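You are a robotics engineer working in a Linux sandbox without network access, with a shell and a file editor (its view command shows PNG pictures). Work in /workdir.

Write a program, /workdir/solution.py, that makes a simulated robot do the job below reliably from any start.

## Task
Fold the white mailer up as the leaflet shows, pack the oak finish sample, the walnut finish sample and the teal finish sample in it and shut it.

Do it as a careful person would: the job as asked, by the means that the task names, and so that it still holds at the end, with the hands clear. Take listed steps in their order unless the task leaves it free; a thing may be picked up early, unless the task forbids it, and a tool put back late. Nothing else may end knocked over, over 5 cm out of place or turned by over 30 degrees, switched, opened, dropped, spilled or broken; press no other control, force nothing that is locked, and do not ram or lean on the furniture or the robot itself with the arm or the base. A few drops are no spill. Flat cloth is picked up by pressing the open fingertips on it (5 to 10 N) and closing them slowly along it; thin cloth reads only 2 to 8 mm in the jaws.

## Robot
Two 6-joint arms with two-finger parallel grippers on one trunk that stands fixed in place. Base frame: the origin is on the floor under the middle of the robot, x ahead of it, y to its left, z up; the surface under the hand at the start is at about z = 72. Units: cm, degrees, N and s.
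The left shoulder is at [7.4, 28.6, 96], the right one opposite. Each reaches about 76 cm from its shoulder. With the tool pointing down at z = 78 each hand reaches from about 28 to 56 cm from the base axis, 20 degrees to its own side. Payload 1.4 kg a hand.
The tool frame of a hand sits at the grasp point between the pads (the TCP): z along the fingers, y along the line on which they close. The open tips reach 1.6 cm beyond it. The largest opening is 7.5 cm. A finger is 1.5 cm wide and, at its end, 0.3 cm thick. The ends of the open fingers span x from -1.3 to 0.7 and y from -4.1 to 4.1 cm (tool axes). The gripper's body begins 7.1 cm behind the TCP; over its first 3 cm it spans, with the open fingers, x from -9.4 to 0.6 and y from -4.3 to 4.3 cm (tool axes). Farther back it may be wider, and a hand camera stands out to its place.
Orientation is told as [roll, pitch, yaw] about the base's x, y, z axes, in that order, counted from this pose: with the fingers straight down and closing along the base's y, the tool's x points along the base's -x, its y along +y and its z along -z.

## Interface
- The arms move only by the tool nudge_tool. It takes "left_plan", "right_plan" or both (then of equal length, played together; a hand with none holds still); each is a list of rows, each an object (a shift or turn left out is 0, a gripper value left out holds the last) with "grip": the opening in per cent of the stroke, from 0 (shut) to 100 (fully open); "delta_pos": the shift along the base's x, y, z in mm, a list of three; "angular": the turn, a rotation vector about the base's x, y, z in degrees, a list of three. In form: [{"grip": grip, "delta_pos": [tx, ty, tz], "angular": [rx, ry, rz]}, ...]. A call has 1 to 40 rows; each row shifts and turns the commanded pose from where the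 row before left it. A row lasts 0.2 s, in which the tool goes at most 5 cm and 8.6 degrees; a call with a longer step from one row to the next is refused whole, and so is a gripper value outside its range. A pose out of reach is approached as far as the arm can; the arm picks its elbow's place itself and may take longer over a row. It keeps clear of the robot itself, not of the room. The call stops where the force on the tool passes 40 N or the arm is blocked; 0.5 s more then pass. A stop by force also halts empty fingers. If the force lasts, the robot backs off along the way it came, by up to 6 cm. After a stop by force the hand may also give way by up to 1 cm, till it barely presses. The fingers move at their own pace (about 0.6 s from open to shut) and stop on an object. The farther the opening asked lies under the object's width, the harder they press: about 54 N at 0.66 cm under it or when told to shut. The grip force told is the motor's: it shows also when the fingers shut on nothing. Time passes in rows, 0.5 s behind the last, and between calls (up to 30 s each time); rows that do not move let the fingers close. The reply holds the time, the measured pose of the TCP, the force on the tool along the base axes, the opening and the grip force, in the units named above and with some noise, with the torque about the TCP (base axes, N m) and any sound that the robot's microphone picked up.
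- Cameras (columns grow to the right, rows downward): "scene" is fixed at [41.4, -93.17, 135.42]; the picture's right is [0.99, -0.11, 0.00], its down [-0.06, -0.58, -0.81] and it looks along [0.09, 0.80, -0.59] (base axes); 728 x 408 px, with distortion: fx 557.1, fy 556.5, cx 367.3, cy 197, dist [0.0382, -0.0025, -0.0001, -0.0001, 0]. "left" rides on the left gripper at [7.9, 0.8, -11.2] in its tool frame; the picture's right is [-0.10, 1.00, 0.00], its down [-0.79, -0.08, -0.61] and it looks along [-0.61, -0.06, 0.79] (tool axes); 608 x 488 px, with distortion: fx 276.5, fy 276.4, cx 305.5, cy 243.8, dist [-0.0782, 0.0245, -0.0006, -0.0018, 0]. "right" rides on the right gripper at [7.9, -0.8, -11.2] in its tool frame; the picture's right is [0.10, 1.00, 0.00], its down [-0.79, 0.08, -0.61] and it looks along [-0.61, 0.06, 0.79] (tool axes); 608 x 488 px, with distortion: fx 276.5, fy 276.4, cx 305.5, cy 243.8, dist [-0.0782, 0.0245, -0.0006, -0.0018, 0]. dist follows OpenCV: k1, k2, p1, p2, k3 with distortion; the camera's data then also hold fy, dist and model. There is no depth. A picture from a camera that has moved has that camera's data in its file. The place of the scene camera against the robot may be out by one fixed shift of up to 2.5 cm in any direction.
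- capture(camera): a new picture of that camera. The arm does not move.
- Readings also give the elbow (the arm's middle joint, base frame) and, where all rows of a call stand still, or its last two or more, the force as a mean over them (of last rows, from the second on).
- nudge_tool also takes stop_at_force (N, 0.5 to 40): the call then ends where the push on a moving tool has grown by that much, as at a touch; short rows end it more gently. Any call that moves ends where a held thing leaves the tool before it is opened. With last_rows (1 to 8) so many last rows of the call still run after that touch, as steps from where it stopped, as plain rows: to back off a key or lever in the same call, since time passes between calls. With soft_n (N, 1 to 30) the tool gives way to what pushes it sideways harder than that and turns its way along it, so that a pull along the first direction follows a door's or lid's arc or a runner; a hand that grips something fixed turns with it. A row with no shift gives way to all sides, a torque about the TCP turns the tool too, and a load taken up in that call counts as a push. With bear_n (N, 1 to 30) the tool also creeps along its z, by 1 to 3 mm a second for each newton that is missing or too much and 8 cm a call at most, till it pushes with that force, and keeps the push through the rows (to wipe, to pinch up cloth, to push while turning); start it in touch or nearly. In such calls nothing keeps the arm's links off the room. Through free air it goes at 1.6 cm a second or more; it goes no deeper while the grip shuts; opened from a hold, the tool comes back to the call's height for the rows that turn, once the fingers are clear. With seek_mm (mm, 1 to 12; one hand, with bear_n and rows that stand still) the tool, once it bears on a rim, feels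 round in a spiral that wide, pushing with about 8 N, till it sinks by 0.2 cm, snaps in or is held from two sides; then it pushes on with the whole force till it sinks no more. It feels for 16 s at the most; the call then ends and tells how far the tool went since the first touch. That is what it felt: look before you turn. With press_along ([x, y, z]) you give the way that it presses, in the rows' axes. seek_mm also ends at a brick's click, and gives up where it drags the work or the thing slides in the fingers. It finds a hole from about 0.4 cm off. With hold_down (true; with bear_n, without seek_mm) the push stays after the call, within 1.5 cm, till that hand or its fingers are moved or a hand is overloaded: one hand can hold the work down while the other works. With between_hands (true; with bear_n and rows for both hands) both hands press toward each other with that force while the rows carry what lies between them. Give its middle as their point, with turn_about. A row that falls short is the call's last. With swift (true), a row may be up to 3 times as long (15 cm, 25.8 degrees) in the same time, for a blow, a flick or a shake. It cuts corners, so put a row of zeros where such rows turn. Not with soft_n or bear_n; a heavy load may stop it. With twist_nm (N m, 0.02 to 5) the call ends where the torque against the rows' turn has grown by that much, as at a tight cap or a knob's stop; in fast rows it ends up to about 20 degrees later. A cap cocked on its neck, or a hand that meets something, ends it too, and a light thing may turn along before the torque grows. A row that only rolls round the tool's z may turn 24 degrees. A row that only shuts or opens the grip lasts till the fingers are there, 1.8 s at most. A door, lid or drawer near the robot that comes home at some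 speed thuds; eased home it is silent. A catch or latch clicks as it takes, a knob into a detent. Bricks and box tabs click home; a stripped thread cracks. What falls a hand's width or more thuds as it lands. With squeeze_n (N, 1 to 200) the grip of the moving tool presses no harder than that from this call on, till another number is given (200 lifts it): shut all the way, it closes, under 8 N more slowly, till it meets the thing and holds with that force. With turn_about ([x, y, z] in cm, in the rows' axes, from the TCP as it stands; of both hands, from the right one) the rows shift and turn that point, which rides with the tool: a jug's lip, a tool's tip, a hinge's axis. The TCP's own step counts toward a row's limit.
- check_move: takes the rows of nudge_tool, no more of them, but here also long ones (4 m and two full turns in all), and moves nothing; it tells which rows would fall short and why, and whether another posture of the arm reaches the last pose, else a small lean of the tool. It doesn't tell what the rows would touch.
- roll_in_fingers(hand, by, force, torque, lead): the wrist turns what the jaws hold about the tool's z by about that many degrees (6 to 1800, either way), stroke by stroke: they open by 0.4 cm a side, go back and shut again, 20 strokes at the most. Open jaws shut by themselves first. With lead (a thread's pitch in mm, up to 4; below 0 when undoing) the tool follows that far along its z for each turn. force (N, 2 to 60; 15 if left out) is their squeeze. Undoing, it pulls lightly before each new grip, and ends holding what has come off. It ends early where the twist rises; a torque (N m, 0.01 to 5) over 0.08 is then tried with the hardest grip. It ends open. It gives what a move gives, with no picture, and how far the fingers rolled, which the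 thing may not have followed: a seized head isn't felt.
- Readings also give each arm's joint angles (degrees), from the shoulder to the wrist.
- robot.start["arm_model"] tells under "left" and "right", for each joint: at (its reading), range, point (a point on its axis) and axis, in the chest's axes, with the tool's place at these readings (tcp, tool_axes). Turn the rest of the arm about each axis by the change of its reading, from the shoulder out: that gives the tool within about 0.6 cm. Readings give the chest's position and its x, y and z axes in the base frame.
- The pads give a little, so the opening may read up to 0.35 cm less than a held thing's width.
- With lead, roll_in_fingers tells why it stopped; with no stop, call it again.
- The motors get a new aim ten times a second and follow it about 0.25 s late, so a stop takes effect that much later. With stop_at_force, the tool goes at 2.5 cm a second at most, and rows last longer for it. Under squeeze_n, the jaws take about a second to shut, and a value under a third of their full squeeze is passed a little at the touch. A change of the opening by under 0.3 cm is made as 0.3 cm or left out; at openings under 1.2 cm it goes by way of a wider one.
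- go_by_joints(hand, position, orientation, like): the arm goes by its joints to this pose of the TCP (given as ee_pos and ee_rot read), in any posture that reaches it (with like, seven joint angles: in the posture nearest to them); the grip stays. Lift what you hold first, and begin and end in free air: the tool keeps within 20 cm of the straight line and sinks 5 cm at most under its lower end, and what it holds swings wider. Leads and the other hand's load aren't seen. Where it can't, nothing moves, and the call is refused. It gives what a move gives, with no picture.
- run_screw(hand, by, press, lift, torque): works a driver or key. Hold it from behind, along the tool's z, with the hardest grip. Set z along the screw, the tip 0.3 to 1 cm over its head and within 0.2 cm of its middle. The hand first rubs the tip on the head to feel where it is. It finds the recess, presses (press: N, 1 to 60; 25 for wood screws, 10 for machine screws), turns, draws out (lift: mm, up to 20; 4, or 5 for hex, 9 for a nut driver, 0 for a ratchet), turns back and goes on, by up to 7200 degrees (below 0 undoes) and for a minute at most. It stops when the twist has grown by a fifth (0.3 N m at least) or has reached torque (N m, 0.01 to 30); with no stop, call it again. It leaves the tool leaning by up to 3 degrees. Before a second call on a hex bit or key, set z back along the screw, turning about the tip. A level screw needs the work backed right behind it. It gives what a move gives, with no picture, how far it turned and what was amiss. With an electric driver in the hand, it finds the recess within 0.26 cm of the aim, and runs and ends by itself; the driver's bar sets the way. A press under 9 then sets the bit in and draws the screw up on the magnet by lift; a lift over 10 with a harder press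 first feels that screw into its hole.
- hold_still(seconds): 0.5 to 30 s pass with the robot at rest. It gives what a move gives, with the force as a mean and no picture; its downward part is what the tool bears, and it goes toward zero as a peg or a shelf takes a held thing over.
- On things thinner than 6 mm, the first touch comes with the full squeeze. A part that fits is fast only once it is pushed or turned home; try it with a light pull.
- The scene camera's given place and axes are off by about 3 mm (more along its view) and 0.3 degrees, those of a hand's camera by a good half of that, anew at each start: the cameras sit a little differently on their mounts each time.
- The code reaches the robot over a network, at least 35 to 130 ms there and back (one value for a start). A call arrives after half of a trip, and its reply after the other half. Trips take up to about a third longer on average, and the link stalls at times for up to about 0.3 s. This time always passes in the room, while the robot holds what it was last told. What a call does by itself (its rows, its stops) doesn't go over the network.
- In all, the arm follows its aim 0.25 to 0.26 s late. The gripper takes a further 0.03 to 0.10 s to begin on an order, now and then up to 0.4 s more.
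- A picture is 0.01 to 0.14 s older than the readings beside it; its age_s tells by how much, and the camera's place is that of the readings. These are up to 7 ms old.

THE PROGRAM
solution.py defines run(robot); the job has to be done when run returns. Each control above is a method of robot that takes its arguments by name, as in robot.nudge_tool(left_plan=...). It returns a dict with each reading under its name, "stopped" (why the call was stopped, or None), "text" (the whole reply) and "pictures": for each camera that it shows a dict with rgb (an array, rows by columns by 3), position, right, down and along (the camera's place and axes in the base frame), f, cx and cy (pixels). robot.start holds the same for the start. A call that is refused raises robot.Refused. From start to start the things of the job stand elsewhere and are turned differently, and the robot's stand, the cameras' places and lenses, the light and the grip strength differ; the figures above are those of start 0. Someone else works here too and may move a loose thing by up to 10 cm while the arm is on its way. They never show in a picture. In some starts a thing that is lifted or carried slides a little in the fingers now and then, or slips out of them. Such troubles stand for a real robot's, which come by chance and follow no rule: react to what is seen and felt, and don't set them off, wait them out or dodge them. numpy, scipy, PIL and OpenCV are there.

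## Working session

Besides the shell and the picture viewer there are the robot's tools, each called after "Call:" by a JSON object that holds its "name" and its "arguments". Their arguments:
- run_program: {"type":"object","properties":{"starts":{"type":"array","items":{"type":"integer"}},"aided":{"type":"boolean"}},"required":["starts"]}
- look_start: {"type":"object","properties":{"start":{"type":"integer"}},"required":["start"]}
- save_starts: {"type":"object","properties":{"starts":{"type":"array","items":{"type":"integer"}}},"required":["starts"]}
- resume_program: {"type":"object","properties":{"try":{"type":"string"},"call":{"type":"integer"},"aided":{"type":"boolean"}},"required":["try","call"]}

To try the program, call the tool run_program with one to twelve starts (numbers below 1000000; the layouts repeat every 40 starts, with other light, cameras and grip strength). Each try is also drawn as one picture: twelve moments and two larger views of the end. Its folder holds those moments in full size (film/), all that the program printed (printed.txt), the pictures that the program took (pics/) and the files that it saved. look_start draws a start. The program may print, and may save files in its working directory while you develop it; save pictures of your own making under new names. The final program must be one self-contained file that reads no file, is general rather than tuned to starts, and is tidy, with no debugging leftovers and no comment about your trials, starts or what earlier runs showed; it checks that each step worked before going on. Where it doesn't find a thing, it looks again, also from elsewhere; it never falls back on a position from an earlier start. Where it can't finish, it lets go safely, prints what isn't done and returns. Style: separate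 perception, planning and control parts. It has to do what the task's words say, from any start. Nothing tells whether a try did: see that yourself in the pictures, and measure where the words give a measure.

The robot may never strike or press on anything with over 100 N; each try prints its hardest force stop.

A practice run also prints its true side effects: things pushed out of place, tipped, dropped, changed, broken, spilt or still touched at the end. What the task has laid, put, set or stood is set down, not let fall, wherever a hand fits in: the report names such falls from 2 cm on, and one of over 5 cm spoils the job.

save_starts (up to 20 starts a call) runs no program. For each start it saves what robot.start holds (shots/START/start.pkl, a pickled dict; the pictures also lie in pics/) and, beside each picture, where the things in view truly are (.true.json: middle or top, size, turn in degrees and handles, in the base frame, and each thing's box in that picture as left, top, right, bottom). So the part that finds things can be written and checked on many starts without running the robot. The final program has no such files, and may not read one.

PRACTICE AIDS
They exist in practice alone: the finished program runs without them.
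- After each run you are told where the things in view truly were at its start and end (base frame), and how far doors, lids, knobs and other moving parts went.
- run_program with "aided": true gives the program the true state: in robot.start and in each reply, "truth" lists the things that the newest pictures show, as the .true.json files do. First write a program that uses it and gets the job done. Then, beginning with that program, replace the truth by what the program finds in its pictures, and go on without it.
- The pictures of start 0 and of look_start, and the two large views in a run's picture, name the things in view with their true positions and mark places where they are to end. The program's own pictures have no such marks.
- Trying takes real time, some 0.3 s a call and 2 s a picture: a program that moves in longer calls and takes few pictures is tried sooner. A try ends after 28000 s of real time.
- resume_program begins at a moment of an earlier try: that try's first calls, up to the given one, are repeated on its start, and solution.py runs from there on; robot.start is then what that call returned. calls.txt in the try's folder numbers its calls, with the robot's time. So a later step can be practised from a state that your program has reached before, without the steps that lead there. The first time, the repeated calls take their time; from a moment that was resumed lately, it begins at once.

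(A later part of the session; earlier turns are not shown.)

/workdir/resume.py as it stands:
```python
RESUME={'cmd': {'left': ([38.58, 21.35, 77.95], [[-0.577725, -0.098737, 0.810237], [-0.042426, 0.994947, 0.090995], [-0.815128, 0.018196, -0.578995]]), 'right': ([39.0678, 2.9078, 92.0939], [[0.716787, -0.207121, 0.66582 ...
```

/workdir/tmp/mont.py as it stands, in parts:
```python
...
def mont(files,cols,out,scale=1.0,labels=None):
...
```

View /workdir/runs/069_start21/film.png

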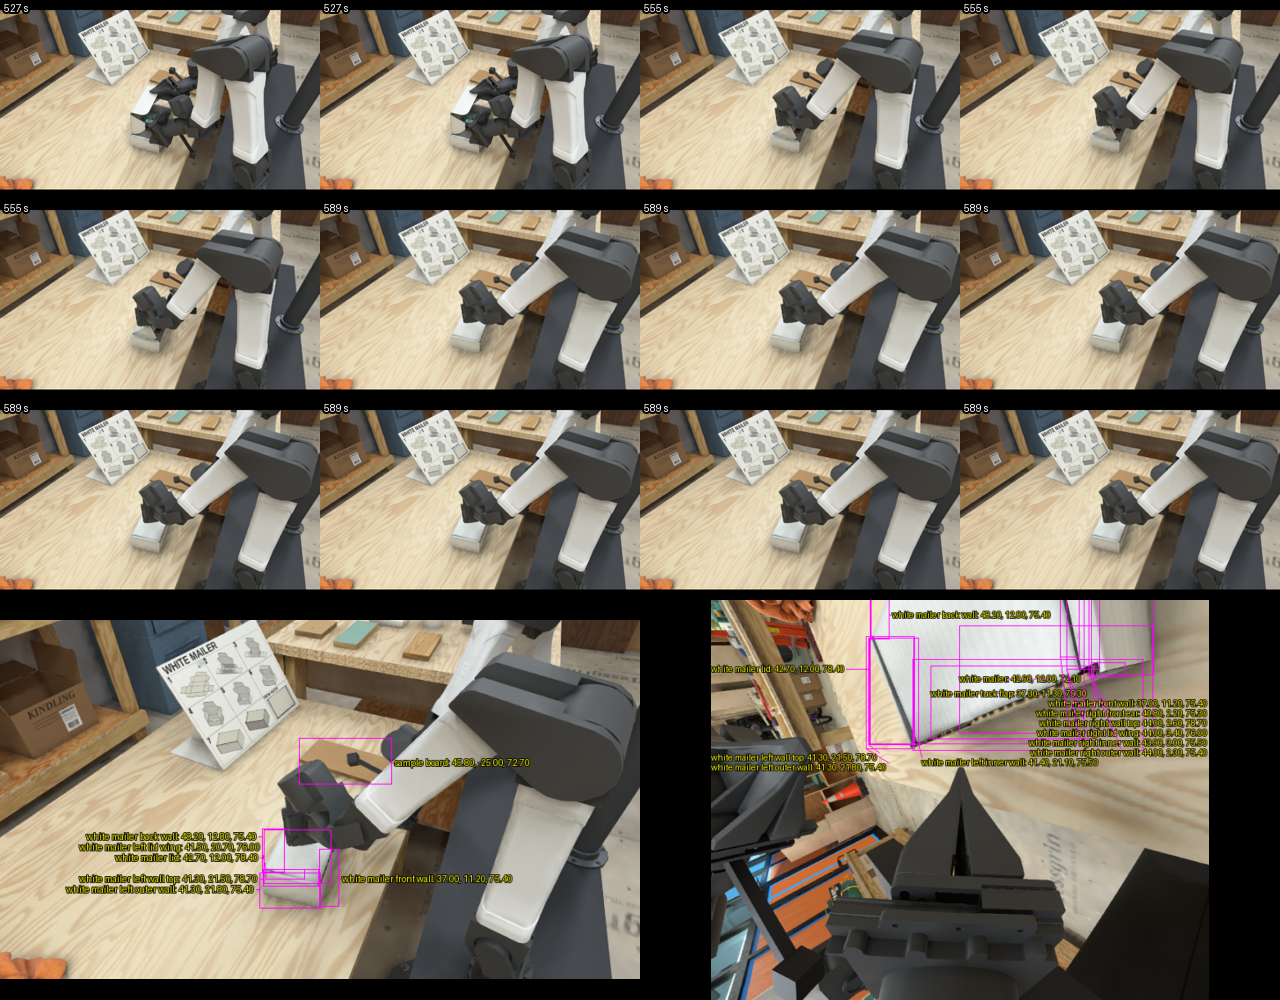

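```bash
cd /workdir
cat pb.py; cat e7.py; cat e8.py e9.py e10.py e11.py e12.py e13.py
```

```text
X=np.array([1.,0,0]);Y=np.array([0,1.,0])
def side(s,psi,lo,lr=0): return ori(-s*psi,-lr,s*lo)
def gripfront(b,s,lo,fw):
    H='L' if s>0 else 'R';p=pol([-5.65,s*5,0],-X,fw,3.4);P=lambda t:rot(Y,-t)@side(s,90,lo)
    t=90-fw;up=-P(t)[:,2]
    b.go('g0',**{H:[at(p+[-1,s*4,12],P(t),5),at(p+up*5,P(t),5),at(p,P(t),5)]},v=2.5,free='fw')
    b.go('g1',**{H:at(p,P(t),0)},wait=3,squeeze_n=25)
    p=np.array([-5.65,s*5,3.55])
    return lambda N=0,f=np.zeros(3),t=0:at(p,P(t),0,f=f-N*Z)
def carry(b,H,hd,xy,head,n=12):
    o0=b.o.copy();h0=heading(b);o1=np.array([*xy,72.]);W=[]
    p,R,g,f=hd(1.5)
    for t in np.linspace(0,1,n+1):
        Q=rot(Z,h0+(head-h0)*t);o=o0+(o1-o0)*min(1,t*1.5)
        W.append((b.Q.T@(o+Q@p-b.o),b.Q.T@Q@R,0,(f[0],b.Q.T@(o+Q@f[1]-b.o))))
    b.go('carry',**{H:W},v=1.5,w=5,wait=2);b.o=o;b.Q=Q
    if b.fake: b.r.T['white mailer'].update(centre=[*xy,72.1],yaw=head-90)
def letgo(b,s,hd,lo):
    H='L' if s>0 else 'R';p,R,g,f=hd()
    b.go('open',**{H:[(p,R,0,None),(p,R,3,None)]},wait=2)
    b.go('off',**{H:[(p-R[:,2]*5,R,3,None),(p+[-1,s*6,12],R,3,None)]},free='fw')
def ear(b,s,e):
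    H='L' if s>0 else 'R';k='lr'[s<0]+('be' if e>0 else 'fe');n=s*Y;u=-e*X
    hinge=np.array([e*(6.1 if e>0 else 5.65),s*9.49,0])
    ax=lambda a:Z*(np.interp(a,[30,100],[1.8,3.8]) if e>0 else 3)
    if e>0: pose=lambda a:lean(57,s*np.interp(a,[0,45,90,140],[85,92,112,128]),-s*90)
    else: pose=lambda a:side(s,75,37,10)
    p=hinge+4.1*n-2.2*u+ax(0)
    b.go('e0',**{H:[at(p+6*n+[-2,0,5],pose(0)),at(p+4.5*n+[0,0,1],pose(0)),at(p,pose(0))]},free='row lbe rbe' if e>0 else '')
    a=swing(b,H,hinge,n,0,150,4.0,pose,1.2,3.0,k,u=u,off=0.8,step=25,free=k,ax=ax)
    b.note(b.r.hold_still(seconds=4));b.A[k]=78
    P=lambda a:at(hinge+4*(n*cs(a)[0]+u*cs(a)[1])+0.9*(n*cs(a)[1]-u*cs(a)[0])+ax(max(a,100)),pose(max(a,90)))
    b.go('e1',**{H:[P(a) for a in (125,100,75,60)]},v=2.5,free=k)
    b.go('e2',**{H:at([0,s*18,7 if e>0 else 10],pose(90))},free=k)
def right_back(b,s):
    H='L' if s>0 else 'R';P=lean(48,s*103,-s*90);k='lr'[s<0]
    W=lambda a,y=11.8:at(pol([5.65,s*y,0],X,a,11,1.1),P)
    b.go('rb0',**{H:[at([3,s*18,11],P),W(52,18),W(52)]},free='' if not b.fake else k+'lw lid')
    b.go('rb1',**{H:[W(a) for a in (64,75,86,98)]},v=2,wait=2,free=k+'lw')
    b.go('rb2',**{H:[W(76),W(76,18)]},v=2.5,free=k+'lw')
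def holder(s,lo):
    p=np.array([-5.65,s*5,3.55]);P=side(s,90,lo);c=np.array([0,s*9.83,0])
    def hd(N=12,roll=0):
        Q=rot(X,-s*roll);return at(c+Q@(p-c),Q@P,0,f=-N*Z)
    return hd
def sideflap(b,s,hd):
    H,O=('L','R')[::s];n=s*Y;HG=[0,s*9.83,0];k='lr'[s<0];fl=' '.join(k+x for x in ('ow','wt','iw','be','fe'))
    P=lambda lo,lr=0:ori(0,-lr,s*lo)
    b.go('s0',**{H:[at([0,s*27,9],P(38)),at([0,s*26,3],P(42))]},free='')
    b.go('tilt',**{O:[hd(2),hd(2,10)],H:at([0,s*26,1.2],P(42))},v=1.5,w=3,wait=1)
    b.go('under',**{H:at([0,s*21,1.2],P(42))},v=2)
    b.go('hold',**{O:[hd(2),hd()]},v=1.2,w=3,wait=1);b.track()
    up=lambda a:at(pol(HG,n,a,np.interp(a,[8,60],[11.2,10.8]),0.4),P(np.interp(a,[8,50,90],[42,48,30]),np.interp(a,[30,90],[0,26])))
    b.go('up',**{H:[up(a) for a in np.arange(10,51,10)]},v=2.5,free=fl)
    b.go('up',**{H:[up(a) for a in np.arange(60,91,10)]},v=2.5,free=fl)
    C=np.array([0,s*9.5,6.65])
    def over(t,r,g,F):
        c,sn=cs(t);return at(C+r*(Z*c-n*sn)+0.4*(n*c+Z*sn),P(np.interp(t,[0,80],[30,0]),32),g,-n,f=F*(-n*c-Z*sn))
    for t,r,g,F in ((20,4.3,3,2),(45,4.3,5,3),(70,4.3,6.5,3),(95,4.3,6.5,3)):
        b.go('roll',**{H:over(t,r,g,F)},v=1.5,free=fl)
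    for yi,z,g,F in ((5.6,5,5.5,3),(6.5,3.6,4.2,2),(7.8,2.6,2.6,1)):
        b.go('vee',**{H:at([0.3,s*yi,z],P(0,33),g,-n,f=-F*Z)},v=1.0,free=fl)
def palm(s,F,g,z=7.4,l=51,px=-3.8,y=8.9):
    R=ori(0,-l,0);c=np.array([px,s*y,z]);return (c-R@[0.6,0,-7.1],R,g,(-F*Z,c))
def lock(b,s):
    H='L' if s>0 else 'R';k='lr'[s<0];fl=' '.join(k+x for x in ('ow','wt','iw','be','fe'))+' base';nf=not b.fake
    P=ori(0,-33,0)
    b.go('low',**{H:at([0.5,s*8.7,0.9],P,3.2)},v=1,wait=1,free=fl)
    b.go('pinch',**{H:at([0.5,s*9.4,0.9],P,0)},v=1,wait=5,squeeze_n=200,free=fl)
    b.go('palm',**{H:[at([0.5,s*9.4,0.9],P,1.5)]*3+[palm(s,0,1.5,8.3,y=9.3)]},v=1,w=4,wait=1,free=fl)
    for F in (8,15,22,28):
        r=b.go('hold',**{H:palm(s,F*nf,0,y=9.3)},v=0.7,w=3,wait=3,squeeze_n=4,free=fl)
        if 'click' in r['text']: return True
def grabbed(b,s):
    h='left' if s>0 else 'right';p,R=b.meas(h);p,R=b.Q.T@(p-b.o),b.Q.T@R;c=np.array([0,s*9.83,0])
    def hd(N=12,roll=0):
        Q=rot(X,-s*roll);q=c+Q@(p-c);return (q,Q@R,0,(-N*Z,q))
    def track():
        q,Q=b.meas(h);yaw=Rot.from_matrix(Q@R.T).as_euler('xyz',degrees=True)[2]
        b.Q=rot(Z,yaw);b.o=(q-b.Q@p)*[1,1,0]+72*Z;b.log('track',b.angles(),heading(b))
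    b.track=track
    return hd
def poke(b,s):
    H='L' if s>0 else 'R';P=lean(42,s*125,-s*90);k='lr'[s<0]
    b.go('pk0',**{H:at([2.5,s*13,12],P)},free=k+'lw')
    b.go('pk1',**{H:at([6,s*13,12],P,f=1.5*X)},v=1.5,wait=1,free=k+'lw')
    b.go('pk2',**{H:at([2.5,s*13,12],P)},v=2,free=k+'lw')
def walls(b):
    X=np.array([1.,0,0]);y=-3.5
    HL=lambda l:lean(l,np.interp(l,[15,50],[-4,5]),-90)
    FP=ori(-102,-11,5)
    b.go('park',R=at([-15,y,7],FP,7.5,-X),L=at([10.3,0,8],HL(57)))
    hd=hold(b,'L',(10.3,0),HL(57),12)
    if not flick(b,'R',[5.65,y,0],-X,17.78,FP,hd,42,ff=0.2): raise Abort
    HB=[5.65,y,0];HF=[-5.65,y,0]
    P=lambda l:lean(l,170,90)
    b.go('out',R=[at([-14,y,14],P(10)),at([-15,y,3],P(35)),at([-13.5,y,1.0],P(42)),at([-10.7,y,1.2],P(42))],v=2.5)
    ru=lambda a:np.interp(a,[5,30,80,120],[16.3,16,12,10.5]);pu=lambda a:P(np.interp(a,[5,60,100,140],[42,50,45,40]))
    up=lambda a:(pol(HB,-X,a,ru(a),0.4),pu(a))
    b.go('up',R=[at(*up(a)) for a in np.arange(8,80,7)],v=2.5)
    swing(b,'R',HB,-X,76,134,ru,pu,3,5,step=12,v=2.5)
    b.note(b.r.hold_still(seconds=6))
    b.go('dn',R=[at(*up(a)) for a in np.arange(124,66,-7)],v=2.5)
    lt=lambda a:at(pol([5.65,0,0],-X,a,np.interp(a,[0,50,90],[4.65,11,13]),-0.15),HL(np.interp(a,[0,40,90],[22,25,50])))
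    b.go('rel',L=[at([10.3,0,0.3],HL(57)),at([10.5,0,4],HL(55)),lt(90)],v=2)
    As=np.arange(75,0,-7.)
    b.go('rock',L=[lt(a) for a in As],R=[at(up(a-9)[0]*[1,1,0]+Z*max(1.3,up(a-9)[0][2]),up(a-9)[1]) for a in As[:-1]]+[at([-10.6,y,1.3],P(42))],v=1.5)
    H2=lean(22,0,-90)
    b.go('hold',L=[at([1,0,0.3],H2),at([1,0,0.3],H2,f=-19*Z)],v=0.7)
    b.cap('scene');b.sync()
    pf=lambda a:P(np.interp(a,[30,60,110,140],[42,30,32,38]))
    swing(b,'R',HF,-X,20,148,lambda a:np.interp(a,[30,140],[5.2,4.8]),pf,5.5,8.5,step=16)
    b.note(b.r.hold_still(seconds=15));b.log(b.angles())
    b.go('rel',R=[at(pol(HF,-X,a,4.8,0.4),pf(a)) for a in np.arange(140,69,-10)]+[at([-9.5,y,4],P(40)),at([-8.5,0,1.2],P(50)),at([-6.5,0,1.0],P(50))],v=2.5)
    b.A=dict(fw=84,bw=62)
    b.go('rel',L=[at([1,0,0.3],H2),at([2,0,3],H2),at([4,0,12],H2)],v=2.5)
    S=lambda l:lean(l,5,-90)
    b.go('over',L=[at([8,0,24],ori(-80,15,22)),at([21,0,24],ori(-80,25,25)),at([20,0,14],ori(-82,42,15)),at([14,0,8],S(55))],v=4.5,free='fw')
    pb=lambda a:S(np.interp(a,[60,140],[55,25]))
    swing(b,'L',[5.65,0,0],X,58,148,7.3,pb,2.5,5,step=16)
    b.cap('scene');b.note(b.r.hold_still(seconds=20));b.log(b.angles())
    b.go('rel',L=[at(pol([5.65,0,0],X,a,7.3,0.4),pb(a)) for a in np.arange(140,65,-10)]+[at([13,0,8],S(45))],v=2.5)
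    b.go('rel',R=[at([-9,0,2],P(48)),at([-13,y,12],P(20))],v=2.5)
    b.cap('scene');b.sync();b.log(b.angles())
    b.A=dict(fw=84,bw=80)
    b.go('away',R=at([30,-30,92],ori(0),0),world=True)
    b.go('away',L=[at([16,0,26],ori(-80,20,25)),at([-2,0,26],ori(-85,0,25)),at([-7,8,17],ori(-90,-6,22))],free='')
def main(b): walls(b)
X=np.array([1.,0,0]);Y=np.array([0,1.,0])
def side(s,psi,lo,lr=0): return ori(-s*psi,-lr,s*lo)
def gripfront(b,s,lo,fw):
    H='L' if s>0 else 'R';p=pol([-5.65,s*5,0],-X,fw,3.4);P=lambda t:rot(Y,-t)@side(s,90,lo)
    t=90-fw;up=-P(t)[:,2]
    b.go('g0',**{H:[at(p+[-1,s*4,12],P(t),5),at(p+up*5,P(t),5),at(p,P(t),5)]},v=2.5,free='fw')
    b.go('g1',**{H:at(p,P(t),0)},wait=3,squeeze_n=25)
    p=np.array([-5.65,s*5,3.55])
    return lambda N=0,f=np.zeros(3),t=0:at(p,P(t),0,f=f-N*Z)
def carry(b,H,hd,xy,head,n=12):
    o0=b.o.copy();h0=heading(b);o1=np.array([*xy,72.]);W=[]
    p,R,g,f=hd(1.5)
    for t in np.linspace(0,1,n+1):
        Q=rot(Z,h0+(head-h0)*t);o=o0+(o1-o0)*min(1,t*1.5)
        W.append((b.Q.T@(o+Q@p-b.o),b.Q.T@Q@R,0,(f[0],b.Q.T@(o+Q@f[1]-b.o))))
    b.go('carry',**{H:W},v=1.5,w=5,wait=2);b.o=o;b.Q=Q
    if b.fake: b.r.T['white mailer'].update(centre=[*xy,72.1],yaw=head-90)
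def letgo(b,s,hd,lo):
    H='L' if s>0 else 'R';p,R,g,f=hd()
    b.go('open',**{H:[(p,R,0,None),(p,R,3,None)]},wait=2)
    b.go('off',**{H:[(p-R[:,2]*5,R,3,None),(p+[-1,s*6,12],R,3,None)]},free='fw')
def ear(b,s,e):
    H='L' if s>0 else 'R';k='lr'[s<0]+('be' if e>0 else 'fe');w=b.A['bw' if e>0 else 'fw'];z=3.0
    hinge=np.array([e*(5.65+z/np.tan(np.radians(w))),s*9.49,z]);n=s*Y;u=-e*X
    if e>0: pose=lambda a:side(s,*[np.interp(a,[0,50,90,140],v) for v in ([10,35,65,80],[48,42,32,25],[0,8,15,15])])
    else: pose=lambda a:side(s,80,25)
    p=hinge+4.1*n-2.2*u
    b.go('e0',**{H:[at(p+5*n+[0,0,9],pose(0)),at(p+5*n+[0,0,2],pose(0)),at(p,pose(0))]},free='')
    a=swing(b,H,hinge,n,0,150,4.0,pose,1.8,3.5,k,u=u,off=0.8,step=20)
    b.note(b.r.hold_still(seconds=6));b.A[k]=78
    P=lambda a:at(hinge+4*(n*cs(a)[0]+u*cs(a)[1])+0.9*(n*cs(a)[1]-u*cs(a)[0]),pose(max(a,90)))
    b.go('e1',**{H:[P(a) for a in (125,100,75,60)]},v=2.5)
    b.go('e2',**{H:at([0,s*17,11],pose(90))},free=k)
def main(b):
    if b.fake:
        b.go('init',L=at([-7,8,17],ori(-90,-6,22)));b.go('init',R=at([30,-30,92],ori(0),0),world=True)
    b.A=dict(fw=81,bw=82)
    hd=gripfront(b,1,25,81)
    carry(b,'L',hd,(40,12),0)
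    b.cap('scene');b.sync();b.A['fw']=90
    b.go('hold',L=hd(12),v=1)
    ear(b,-1,1);ear(b,-1,-1);b.cap('scene')
    letgo(b,1,hd,30);b.cap('scene');b.sync();b.A['fw']=81
    hd=gripfront(b,-1,30,81);b.go('hold',R=hd(12),v=1);b.A['fw']=90
    b.cap('scene');b.sync()
    ear(b,1,1);ear(b,1,-1);b.cap('scene')
    letgo(b,-1,hd,30);b.cap('scene','left','right');b.log(b.angles())
def main(b):
    fl='row rwt riw rbe rfe base'
    P=lambda lr:ori(0,-lr,0);y=-8.6;nf=not b.fake
    def RP(F,g,l,z=7.0,px=-3.0):
        R=P(l);c=np.array([px,y,z]);return (c-R@[0.6,0,-7.1],R,g,(-F*Z*nf,c))
    for F,l,g in ((0,51,2),(8,51,1.25),(15,51,1.25),(22,51,1.25),(28,51,1.25),(28,51,0.9),(28,51,1.3),(28,51,0.9),(28,51,1.3)):
        r=b.go('hold',R=RP(F,g,l,7.4 if F else 8.5),v=0.7,w=3,wait=3,squeeze_n=30,free=fl)
        p,R=b.meas('right');b.log('   ',r['right_ee_rot'],'corner %.2f'%((p+R@[.65,0,1.6])[2]-72),'rail %.2f'%((p+R@[.6,0,-7.1])[2]-72))
        if 'click' in r['text']: break
    b.go('hold',R=[RP(0,1.3,51,8.3),RP(0,3,51,9)],v=0.7,wait=3)
def main(b):
    b.A=dict(fw=90,bw=90,rbe=90,rfe=90,row=90,rwt=90,riw=90)
    s=1;P=lean(48,s*103,-s*90)
    W=lambda a,y=11.8:at(pol([5.65,s*y,0],X,a,11,1.1),P)
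    b.go('rb2',L=[W(80),W(80,18),at([2,21,11],P)],v=2.5,free='llw')
    b.cap('scene');b.sync()
    hd=grabbed(b,-1)
    b.go('hold',R=hd(12),v=0.7,w=2,wait=3,squeeze_n=30);b.track()
    ear(b,1,1);b.track();ear(b,1,-1);b.track();poke(b,1)
    sideflap(b,1,hd);b.track()
    lock(b,1)
    b.go('hold',L=palm(1,3,1.25),v=0.7,w=2,wait=2)
    b.cap('scene','left','right')
def main(b):
    lock(b,1)
    b.go('hold',L=palm(1,2,0,y=9.3),v=0.7,w=2,wait=2)
    b.cap('scene')
def main(b):
    b.A=dict(fw=90,bw=90,rbe=90,rfe=90,row=90,rwt=90,riw=90,lbe=90,lfe=90,low=90,lwt=90,liw=90)
    b.cap('scene');b.sync()
    b.go('hold',L=palm(1,18*(not b.fake),0,y=9.3),v=0.7,w=3,wait=2)
    b.go('hold',L=palm(1,2,0,y=9.3),v=1,w=3,wait=2)
    unwall(b,1)
    wing(b,1)
    b.cap('scene','left');b.sync()
    hd=corner(b,1)
    b.go('hold',L=hd(10),v=1,w=3,wait=2)
    b.cap('scene','left')
def main(b):
    b.A=dict(fw=90,bw=90,rbe=90,rfe=90,row=90,rwt=90,riw=90,lbe=90,lfe=90,low=90,lwt=90,liw=90,llw=89)
    b.go('look',L=at([-3,21,14],flat(1,25,50)))
    unwall(b,-1)
    b.go('away',R=at([-2,-18,12],ori(30,-25,-10),7))
    b.cap('left');b.sync()
    for i,n in enumerate(('oak','walnut','teal')): sample(b,n,i)
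    b.cap('left');b.sync()
    hd=corner(b,1)
    b.go('hold',L=hd(10),v=1,w=3,wait=2)
    b.go('w',R=at([0,-22,13],flat(-1,12)))
    wing(b,-1)
    tuck(b)
    b.cap('scene','right')
```

```bash
cd /workdir; cat tmp/geo.py tmp/mont.py tmp/show.py; cat shots/21/pics/000_left.true.json | head -c 2500; ls shots/21 shots/21/pics; cat shots/21/pics/000_left.json; cat fake.py model.py
```

```text
import json,pickle,numpy as np,cv2,collections
def truth(s):
    T={}
    for c in ['scene','left','right']:
        for t in json.load(open(f'/workdir/shots/{s}/pics/000_{c}.true.json'))['things']: T[t['name']]=t
    return T
def start(s): return pickle.load(open(f'/workdir/shots/{s}/start.pkl','rb'))
def project(cam,P):
    d=P-cam['position']
    z=d@cam['along'];x=d@cam['right']/z;y=d@cam['down']/z
    k1,k2,p1,p2,k3=cam['dist'];r2=x*x+y*y;g=1+k1*r2+k2*r2**2+k3*r2**3
    xd=x*g+2*p1*x*y+p2*(r2+2*x*x);yd=y*g+p1*(r2+2*y*y)+2*p2*x*y
    return np.stack([cam['f']*xd+cam['cx'],cam['fy']*yd+cam['cy']],-1)
def mframe(T):
    m=T['white mailer'];c=np.array(m['centre'][:2]);a=np.radians(m['yaw'])
    # refine yaw from axes
    v=[]
    for n,t in T.items():
        if 'axis' in t:
            b=np.arctan2(t['axis'][1],t['axis'][0]); v.append((b-a+np.pi/4)%(np.pi/2)-np.pi/4)
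    a+=np.mean(v)
    return c,a
if __name__=='__main__':
    D=collections.defaultdict(list)
    for s in range(40):
        T=truth(s);c,a=mframe(T);R=np.array([[np.cos(a),-np.sin(a)],[np.sin(a),np.cos(a)]])
        for n,t in T.items():
            if 'mailer' in n and n!='white mailer':
                for k in ['centre','pivot','top']:
                    if k in t: D[n,k].append((np.array(t[k][:2])-c)@R)
                if 'handles' in t: D[n,'handle'].append((np.array(t['handles'][0][:2])-c)@R)
                if 'axis' in t: D[n,'axis'].append((np.array(t['axis'][:2]))@R)
                if 'shut_open' in t: D[n,'so'].append(t['shut_open'])
    for k in sorted(D): print(k,len(D[k]),np.round(np.mean(D[k],0),2),np.round(np.std(D[k],0),2))
import cv2,numpy as np,sys
def mont(files,cols,out,scale=1.0,labels=None):
    ims=[]
    for i,f in enumerate(files):
        im=cv2.imread(f) if isinstance(f,str) else f
        im=cv2.resize(im,None,fx=scale,fy=scale,interpolation=cv2.INTER_AREA if scale<1 else cv2.INTER_CUBIC)
        cv2.putText(im,str(labels[i] if labels else i),(5,20),0,0.7,(0,255,255),2)
        ims.append(im)
    h=max(i.shape[0] for i in ims);w=max(i.shape[1] for i in ims)
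    rows=(len(ims)+cols-1)//cols
    M=np.zeros((rows*h,cols*w,3),np.uint8)
    for i,im in enumerate(ims):
        M[(i//cols)*h:(i//cols)*h+im.shape[0],(i%cols)*w:(i%cols)*w+im.shape[1]]=im
    cv2.imwrite(out,M)
import sys,glob,pickle,numpy as np
import os; os.system("rm -f /workdir/tmp/z.png")
sys.path.insert(0,'/workdir/tmp')
from mont import mont
d=sorted(glob.glob('/workdir/runs/*'))[-1] if sys.argv[1]=='l' else glob.glob(f'/workdir/runs/{int(sys.argv[1]):03d}_*')[0]
L=pickle.load(open(d+'/log.pkl','rb'))
idx=[int(a) for a in sys.argv[4:] if int(a)<len(L)] or list(range(len(L)))
mont([np.ascontiguousarray(L[i][2]['pictures'][L[i][0]]['rgb'][:408,:,::-1]) for i in idx],int(sys.argv[2]),'/workdir/tmp/z.png',float(sys.argv[3]),idx)
{"time_s": 0.0, "things": [{"name": "white mailer", "centre": [40.7, 5.3, 72.1], "size": [19.6, 11.3, 0.3], "yaw": -67.0, "tilt": 0, "foot_top_z": [72.0, 72.3], "box": [262, 139, 416, 253]}, {"name": "oak finish sample", "centre": [36.9, -24.5, 74.2], "size": [8.0, 5.2, 1.6], "yaw": -94.0, "tilt": 0, "foot_top_z": [73.4, 75.0], "box": [93, 187, 166, 224]}, {"name": "white mailer inside", "top": [41.0, 5.5, 72.3], "size": [15.2, 8.6], "yaw": -67.0}, {"name": "walnut finish sample", "centre": [45.8, -25.0, 74.2], "size": [8.0, 5.2, 1.6], "yaw": -94.0, "tilt": 0, "foot_top_z": [73.4, 75.0], "box": [122, 237, 184, 268]}, {"name": "teal finish sample", "centre": [54.8, -25.6, 74.2], "size": [8.0, 5.2, 1.6], "yaw": -94.0, "tilt": 0, "foot_top_z": [73.4, 75.0], "box": [145, 275, 178, 298]}, {"name": "white mailer front wall", "centre": [32.5, 1.8, 72.1], "moves": "turns", "axis": [-0.39, 0.92, 0.0], "pivot": [35.5, 3.1, 72.1], "now": 0.0, "shut_open": [90.0, 0.0], "box": [236, 91, 392, 203]}, {"name": "white mailer left front ear", "centre": [27.9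, 12.9, 72.1], "handles": [[27.5, 14.8, 72.1]], "moves": "turns", "axis": [0.92, 0.39, 0.0], "pivot": [28.7, 10.5, 72.1], "now": -0.0, "shut_open": [90.0, 0.0], "box": [374, 83, 431, 141]}, {"name": "sample board", "centre": [45.8, -25.0, 72.7], "size": [12.0, 28.0, 1.4], "yaw": -94.0, "tilt": 0, "foot_top_z": [72.0, 73.4], "box": [77, 165, 199, 299]}, {"name": "white mailer right front ear", "centre": [37.3, -9.2, 72.1], "handles": [[38.5, -10.8, 72.1]], "moves": "turns", "axis": [-0.92, -0.39, 0.0], "pivot": [36.2, -7.0, 72.1], "now": -0.0, "shut_open": [90.0, 0.0], "box": [216, 167, 263, 214]}, {"name": "white mailer left outer wall", "centre": [35.5, 17.3, 72.1], "moves": "turns", "axis": [0.92, 0.39, 0.0], "pivot": [36.8, 14.3, 72.1], "now": -0.0, "shut_open": [90.0, 0.0], "box": [393, 113, 462, 208]}, {"name": "white mailer right inner wall", "centre": [48.6, -13.3, 72.1], "handles": [[49.6, -15.5, 72.1]], "moves": "turns", "axis": [-0.92, -0.39, 0.0], "pivot": [47.4, -10.3, 72.1], "now": 0.0, "shut_open": [90.0, 0.0], "box": [196, 223, 264, 274]}, {"name": "white mailer left wall top", "centre": [34.1, 20.6, 72.1], "moves": "turns", "axis": [0.92, 0.39, 0.0], "pivot": [34.2, 20.3, 72.1], "now": 0.0, "shut_open": [90.0, 0.0], "box": [446, 116, 465, 188]}, {"name": "white mailer right wall top", "centre": [47.2, -10.0, 72.1], "moves": "turns", "axis": [-0.92, -0.39, 0.0], "pivot": [47.1, -9.7, 72.1], "now": 0.0, "shshots/21:
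pics
start.pkl

shots/21/pics:
000_left.json
000_left.png
000_left.true.json
000_right.json
000_right.png
000_right.true.json
000_scene.json
000_scene.png
000_scene.true.json
{"position": [19.07, 3.58, 107.26], "right": [0.0995, 0.995, 0.0086], "down": [0.7907, -0.0843, 0.6065], "along": [0.6042, -0.0536, -0.7951], "f": 276.5, "cx": 305.5, "cy": 243.8, "fy": 276.4, "dist": [-0.0782, 0.0245, -0.0006, -0.0018, 0], "model": "radial", "age_s": 0.08}"""offline check: python fake.py START [x y]"""
import sys,pickle,numpy as np,os
sys.path.insert(0,'/workdir/tmp')
import model as M; from geo import truth,start
from scipy.spatial.transform import Rotation as Rot
PLAT=dict(p=M.box((-20,15),(-36,36),(79,85.3)))
class Fake:
    class Refused(Exception): pass
    fake=True
    def __init__(s,st,T):
        s.start=dict(st,truth=list(T.values())); s.T=T; s.tag=''; s.obst=None; s.t=0
        s.P={h:M.H(M.rmat(st[h+'_ee_rot']),st[h+'_ee_pos']) for h in M.KIN}; s.q={h:np.delete(st[h+'_joint angles'],2) for h in M.KIN}; s.o={h:7.5 for h in M.KIN}; s.hist=[]; s.sunk={}
    def reply(s):
        r=dict(t=round(s.t,1),stopped=None,text='',truth=list(s.T.values()),pictures={})
        for h in M.KIN:
            r.update({h+'_ee_pos':s.P[h][:3,3].copy(),h+'_ee_rot':Rot.from_matrix(s.P[h][:3,:3]@M.R0).as_euler('xyz',degrees=True),h+'_force':[0,0,0],h+'_opening':s.o[h],h+'_finger_force':0,h+'_joint angles':np.insert(s.q[h],2,0)})
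        return r
    def setcmd(s,cmd):
        for h,(p,R) in cmd.items(): s.P[h]=M.H(R,p)
    def capture(s,camera): return s.reply()
    def hold_still(s,seconds): s.t+=seconds;return s.reply()
    def nudge_tool(s,left_plan=None,right_plan=None,**kw):
        pl={h:p for h,p in (('left',left_plan),('right',right_plan)) if p}; n=len(next(iter(pl.values()))); s.t+=0.2*n+0.6
        bc=(99,'','');cl=(99,);pc=(99,);err=0;low=(99,);lim={h:99 for h in pl}
        for i in range(n):
            for h,p in pl.items():
                r=p[i];T=s.P[h];T[:3,3]+=np.array(r.get('delta_pos',[0,0,0]))/10;T[:3,:3]=Rot.from_rotvec(r.get('angular',[0,0,0]),degrees=True).as_matrix()@T[:3,:3]
                if 'grip' in r: s.o[h]=r['grip']*0.075
                s.sunk[h]=max(0,72-min(M.ap(T,[0,g*s.o[h]/2,1.6])[2] for g in(1,-1)));s.q[h],e=M.KIN[h].ik(T,s.q[h]);err=max(err,e);lim[h]=min(lim[h],np.abs(s.q[h][:,None]-M.KIN[h].lim).min())
            if i%2==0 or i==n-1:
                S={h:M.arm_shapes(h,s.q[h],s.o[h]) for h in M.KIN}
                cl=min(cl,M.clearance(S['left'],S['right'],skip=()))
                for h in pl:
                    if s.obst is not None: bc=min(bc,M.clearance({h[0]+'.'+k:v for k,v in S[h].items()},s.obst,skip=()))
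                    pc=min(pc,M.clearance({k:v for k,v in S[h].items() if k not in('upper','elbow')},PLAT,skip=()))
                    pc=min(pc,(min(v[:,0].min() for k,v in S[h].items() if k in('cam','rod','motor','m5','rail'))-13,'x13'))
                    low=min(low,min((v[:,2].min()-72+s.sunk[h],k) for k,v in S[h].items() if k not in('f1','f2')))
        s.hist.append((s.tag,{h:M.arm_shapes(h,s.q[h],s.o[h]) for h in M.KIN}))
        bad=err>0.1 or cl[0]<1.5 or pc[0]<2 or low[0]<0.3 or bc[0]<0.7
        if bad or VERB: print('!!' if bad else '  ',s.tag,'ik%.1f'%err,'arms %.1f %s %s'%cl,'plat %.1f %s'%pc[:2],'low %.1f %s'%low,'card %.1f %s %s'%bc if bc[0]<90 else '',*[f'{h[0]}{np.round(s.q[h]).astype(int)} lim{lim[h]:.0f}' for h in pl])
        return s.reply()
VERB='-v' in sys.argv
if __name__=='__main__':
    a=[x for x in sys.argv[1:] if x!='-v'];T=truth(int(a[0]))
    if len(a)>1: T['white mailer'].update(tilt=0,centre=[float(a[1]),float(a[2]),72.1],yaw=-90+(float(a[3]) if len(a)>3 else 0))
    st=start(int(a[0]))
    if 'None' not in open('/workdir/resume.py').read(): r=pickle.load(open('/workdir/tmp/resume.pkl','rb'));st.update(r);T.update({t['name']:t for t in r.get('truth',[])})
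    f=Fake(st,T);g={};exec(open('/workdir/solution.py').read(),g);os.chdir('/tmp');g['run'](f);print('time',round(f.t))
    pickle.dump(f.hist,open('/workdir/tmp/hist.pkl','wb'))
import numpy as np, cv2, pickle
from scipy.spatial.transform import Rotation as Rot
R0=np.diag([-1.,1,-1])
def rmat(rpy): return Rot.from_euler('xyz',rpy,degrees=True).as_matrix()@R0
def unit(v): v=np.array(v,float); return v/np.linalg.norm(v)
def rot(ax,deg):
    x,y,z=unit(ax);a=np.radians(deg);K=np.array([[0,-z,y],[z,0,-x],[-y,x,0]]);return np.eye(3)+np.sin(a)*K+(1-np.cos(a))*K@K
def frame(z,x):
    z=unit(z); x=unit(np.array(x,float)-z*np.dot(x,z)); return np.column_stack([x,np.cross(z,x),z])
def H(R=np.eye(3),p=(0,0,0)):
    T=np.eye(4);T[:3,:3]=R;T[:3,3]=p;return T
def about(p,ax,deg):
    R=rot(ax,deg);return H(R,p-R@p)
def ap(T,P): return np.asarray(P)@T[:3,:3].T+T[:3,3]
AM=pickle.load(open('/workdir/shots/0/start.pkl','rb'))['arm_model']
J=[0,1,3,4,5,6]
class Kin:
    def __init__(s,h,am=AM):
        m=am[h];s.q0=np.array(m['at'])[J];s.lim=np.array(m['range'])[J]
        s.pt=np.array(m['point'])[J]+[0,0,96];s.ax=np.array([unit(m['axis'][j]) for j in J])
        s.T0=H(Rot.from_matrix(np.array(m['tool_axes']).T).as_matrix(),np.array(m['tcp'])+[0,0,96])
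    def chain(s,q):
        T=np.eye(4);P=[];A=[]
        for i in range(6):
            P.append(ap(T,s.pt[i]));A.append(T[:3,:3]@s.ax[i]);T=T@about(s.pt[i],s.ax[i],q[i]-s.q0[i])
        return T@s.T0,np.array(P),np.array(A)
    def ik(s,T,q=None,it=40):
        q=s.q0.copy() if q is None else np.array(q,float)
        for k in range(it):
            F,P,A=s.chain(q)
            e=np.r_[T[:3,3]-F[:3,3],20*Rot.from_matrix(T[:3,:3]@F[:3,:3].T).as_rotvec()]
            if np.linalg.norm(e)<0.01: break
            Jm=np.vstack([np.cross(A,F[:3,3]-P).T,20*A.T])
            d=np.degrees(np.linalg.solve(Jm.T@Jm+0.5*np.eye(6),Jm.T@e));d*=min(1,25/np.abs(d).max())
            q=np.clip(q+d,s.lim[:,0],s.lim[:,1])
        return q,np.linalg.norm(e)
KIN={h:Kin(h) for h in ('left','right')}
def box(x,y,z): return np.array([[a,b,c] for a in x for b in y for c in z],float)
def cyl(a,b,r,n=10):
    d=unit(b-a);u=unit(np.cross(d,[0.3,0.5,0.81]));v=np.cross(d,u);t=np.arange(n)*2*np.pi/n
    ring=r*(np.outer(np.cos(t),u)+np.outer(np.sin(t),v));return np.vstack([a+ring,b+ring])
def finger(o,sg):
    P=[]
    for z,x0,x1,t in [(1.6,-0.6,0.65,0.25),(-3.5,-5.2,0.65,1.45),(-6.9,-6.5,0.65,2.35)]:
        P+=[[x,sg*(o/2+y),z] for x in (x0,x1) for y in (0,t)]
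    return np.array(P)
def hand_shapes(o):
    return dict(f1=finger(o,1),f2=finger(o,-1),root=box((-9.6,0.6),(-o/2-2.3,o/2+2.3),(-6.3,-7.6)),rail=box((-9.4,0.6),(-4.3,4.3),(-7.1,-10.1)),
      motor=cyl(np.array([-4.35,0,-10]),np.array([-4.35,0,-20.]),3.0),rod=box((-2,9),(-.6,.6),(-11,-12.2)),cam=box((7.7,11.2),(-2,2),(-10.6,-14.3)))
def arm_shapes(h,q,o):
    T,P,A=KIN[h].chain(q);S={k:ap(T,v) for k,v in hand_shapes(o).items()}
    w5=ap(T,[-4.35,0,-16.66]);d=unit(P[4]-w5)
    S['m5']=cyl(w5+3*d,w5+9.3*d,3.1)
    S['m4']=cyl(P[3]-3.6*A[3],P[3]+3.6*A[3],3.2)
    S['l4']=np.vstack([cyl(P[3]-3*A[3],P[3]+3*A[3],2.5),cyl(w5+3*d,w5+8*d,2.8)])
    f=unit(P[3]-P[2]);n=np.cross(A[2],f);n*=np.sign(np.dot(n,P[2]-P[1]))
    k=P[2]+f*4+n*5.5
    S['fore']=cyl(k,P[3],3.0);S['elbow']=np.vstack([cyl(P[2]-4*A[2],P[2]+4*A[2],3.5),cyl(k-3.5*A[2],k+3.5*A[2],3.2)]);S['upper']=cyl(P[1],P[2],3.3)
    return S
def gjk(A,B):
    """distance of two convex hulls (Frank-Wolfe w/ line search; 0 if they meet)"""
    v=A.mean(0)-B.mean(0)
    for i in range(200):
        w=A[np.argmin(A@v)]-B[np.argmax(B@v)];n=np.linalg.norm(v)
        if n<0.02: return 0.
        if n-w@v/n<0.03: break
        d=w-v;v=v+np.clip(-v@d/(d@d),0,1)*d
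    return float(np.linalg.norm(v))
def clearance(SA,SB,skip=('f1','f2')):
    best=(99,'','')
    C=[(np.linalg.norm(a.mean(0)-b.mean(0))-np.linalg.norm(a-a.mean(0),axis=1).max()-np.linalg.norm(b-b.mean(0),axis=1).max(),i,j) for i,a in SA.items() for j,b in SB.items() if i not in skip and j not in skip]
    for lo,i,j in sorted(C):
        if lo>best[0]: break
        best=min(best,(gjk(SA[i],SB[j]),i,j))
    return best
```

```bash
cd /workdir; python - <<'E'
import sys;sys.path.insert(0,'tmp')
from mont import mont
S=[0,3,5,8,12,17,20,26,28,31,35,38]
mont([f'shots/{s}/pics/000_left.png' for s in S],4,'tmp/z.png',0.72,S)
mont([f'shots/{s}/pics/000_scene.png' for s in S],3,'tmp/z2.png',0.8,S)
E
```

```text
(no output)
```

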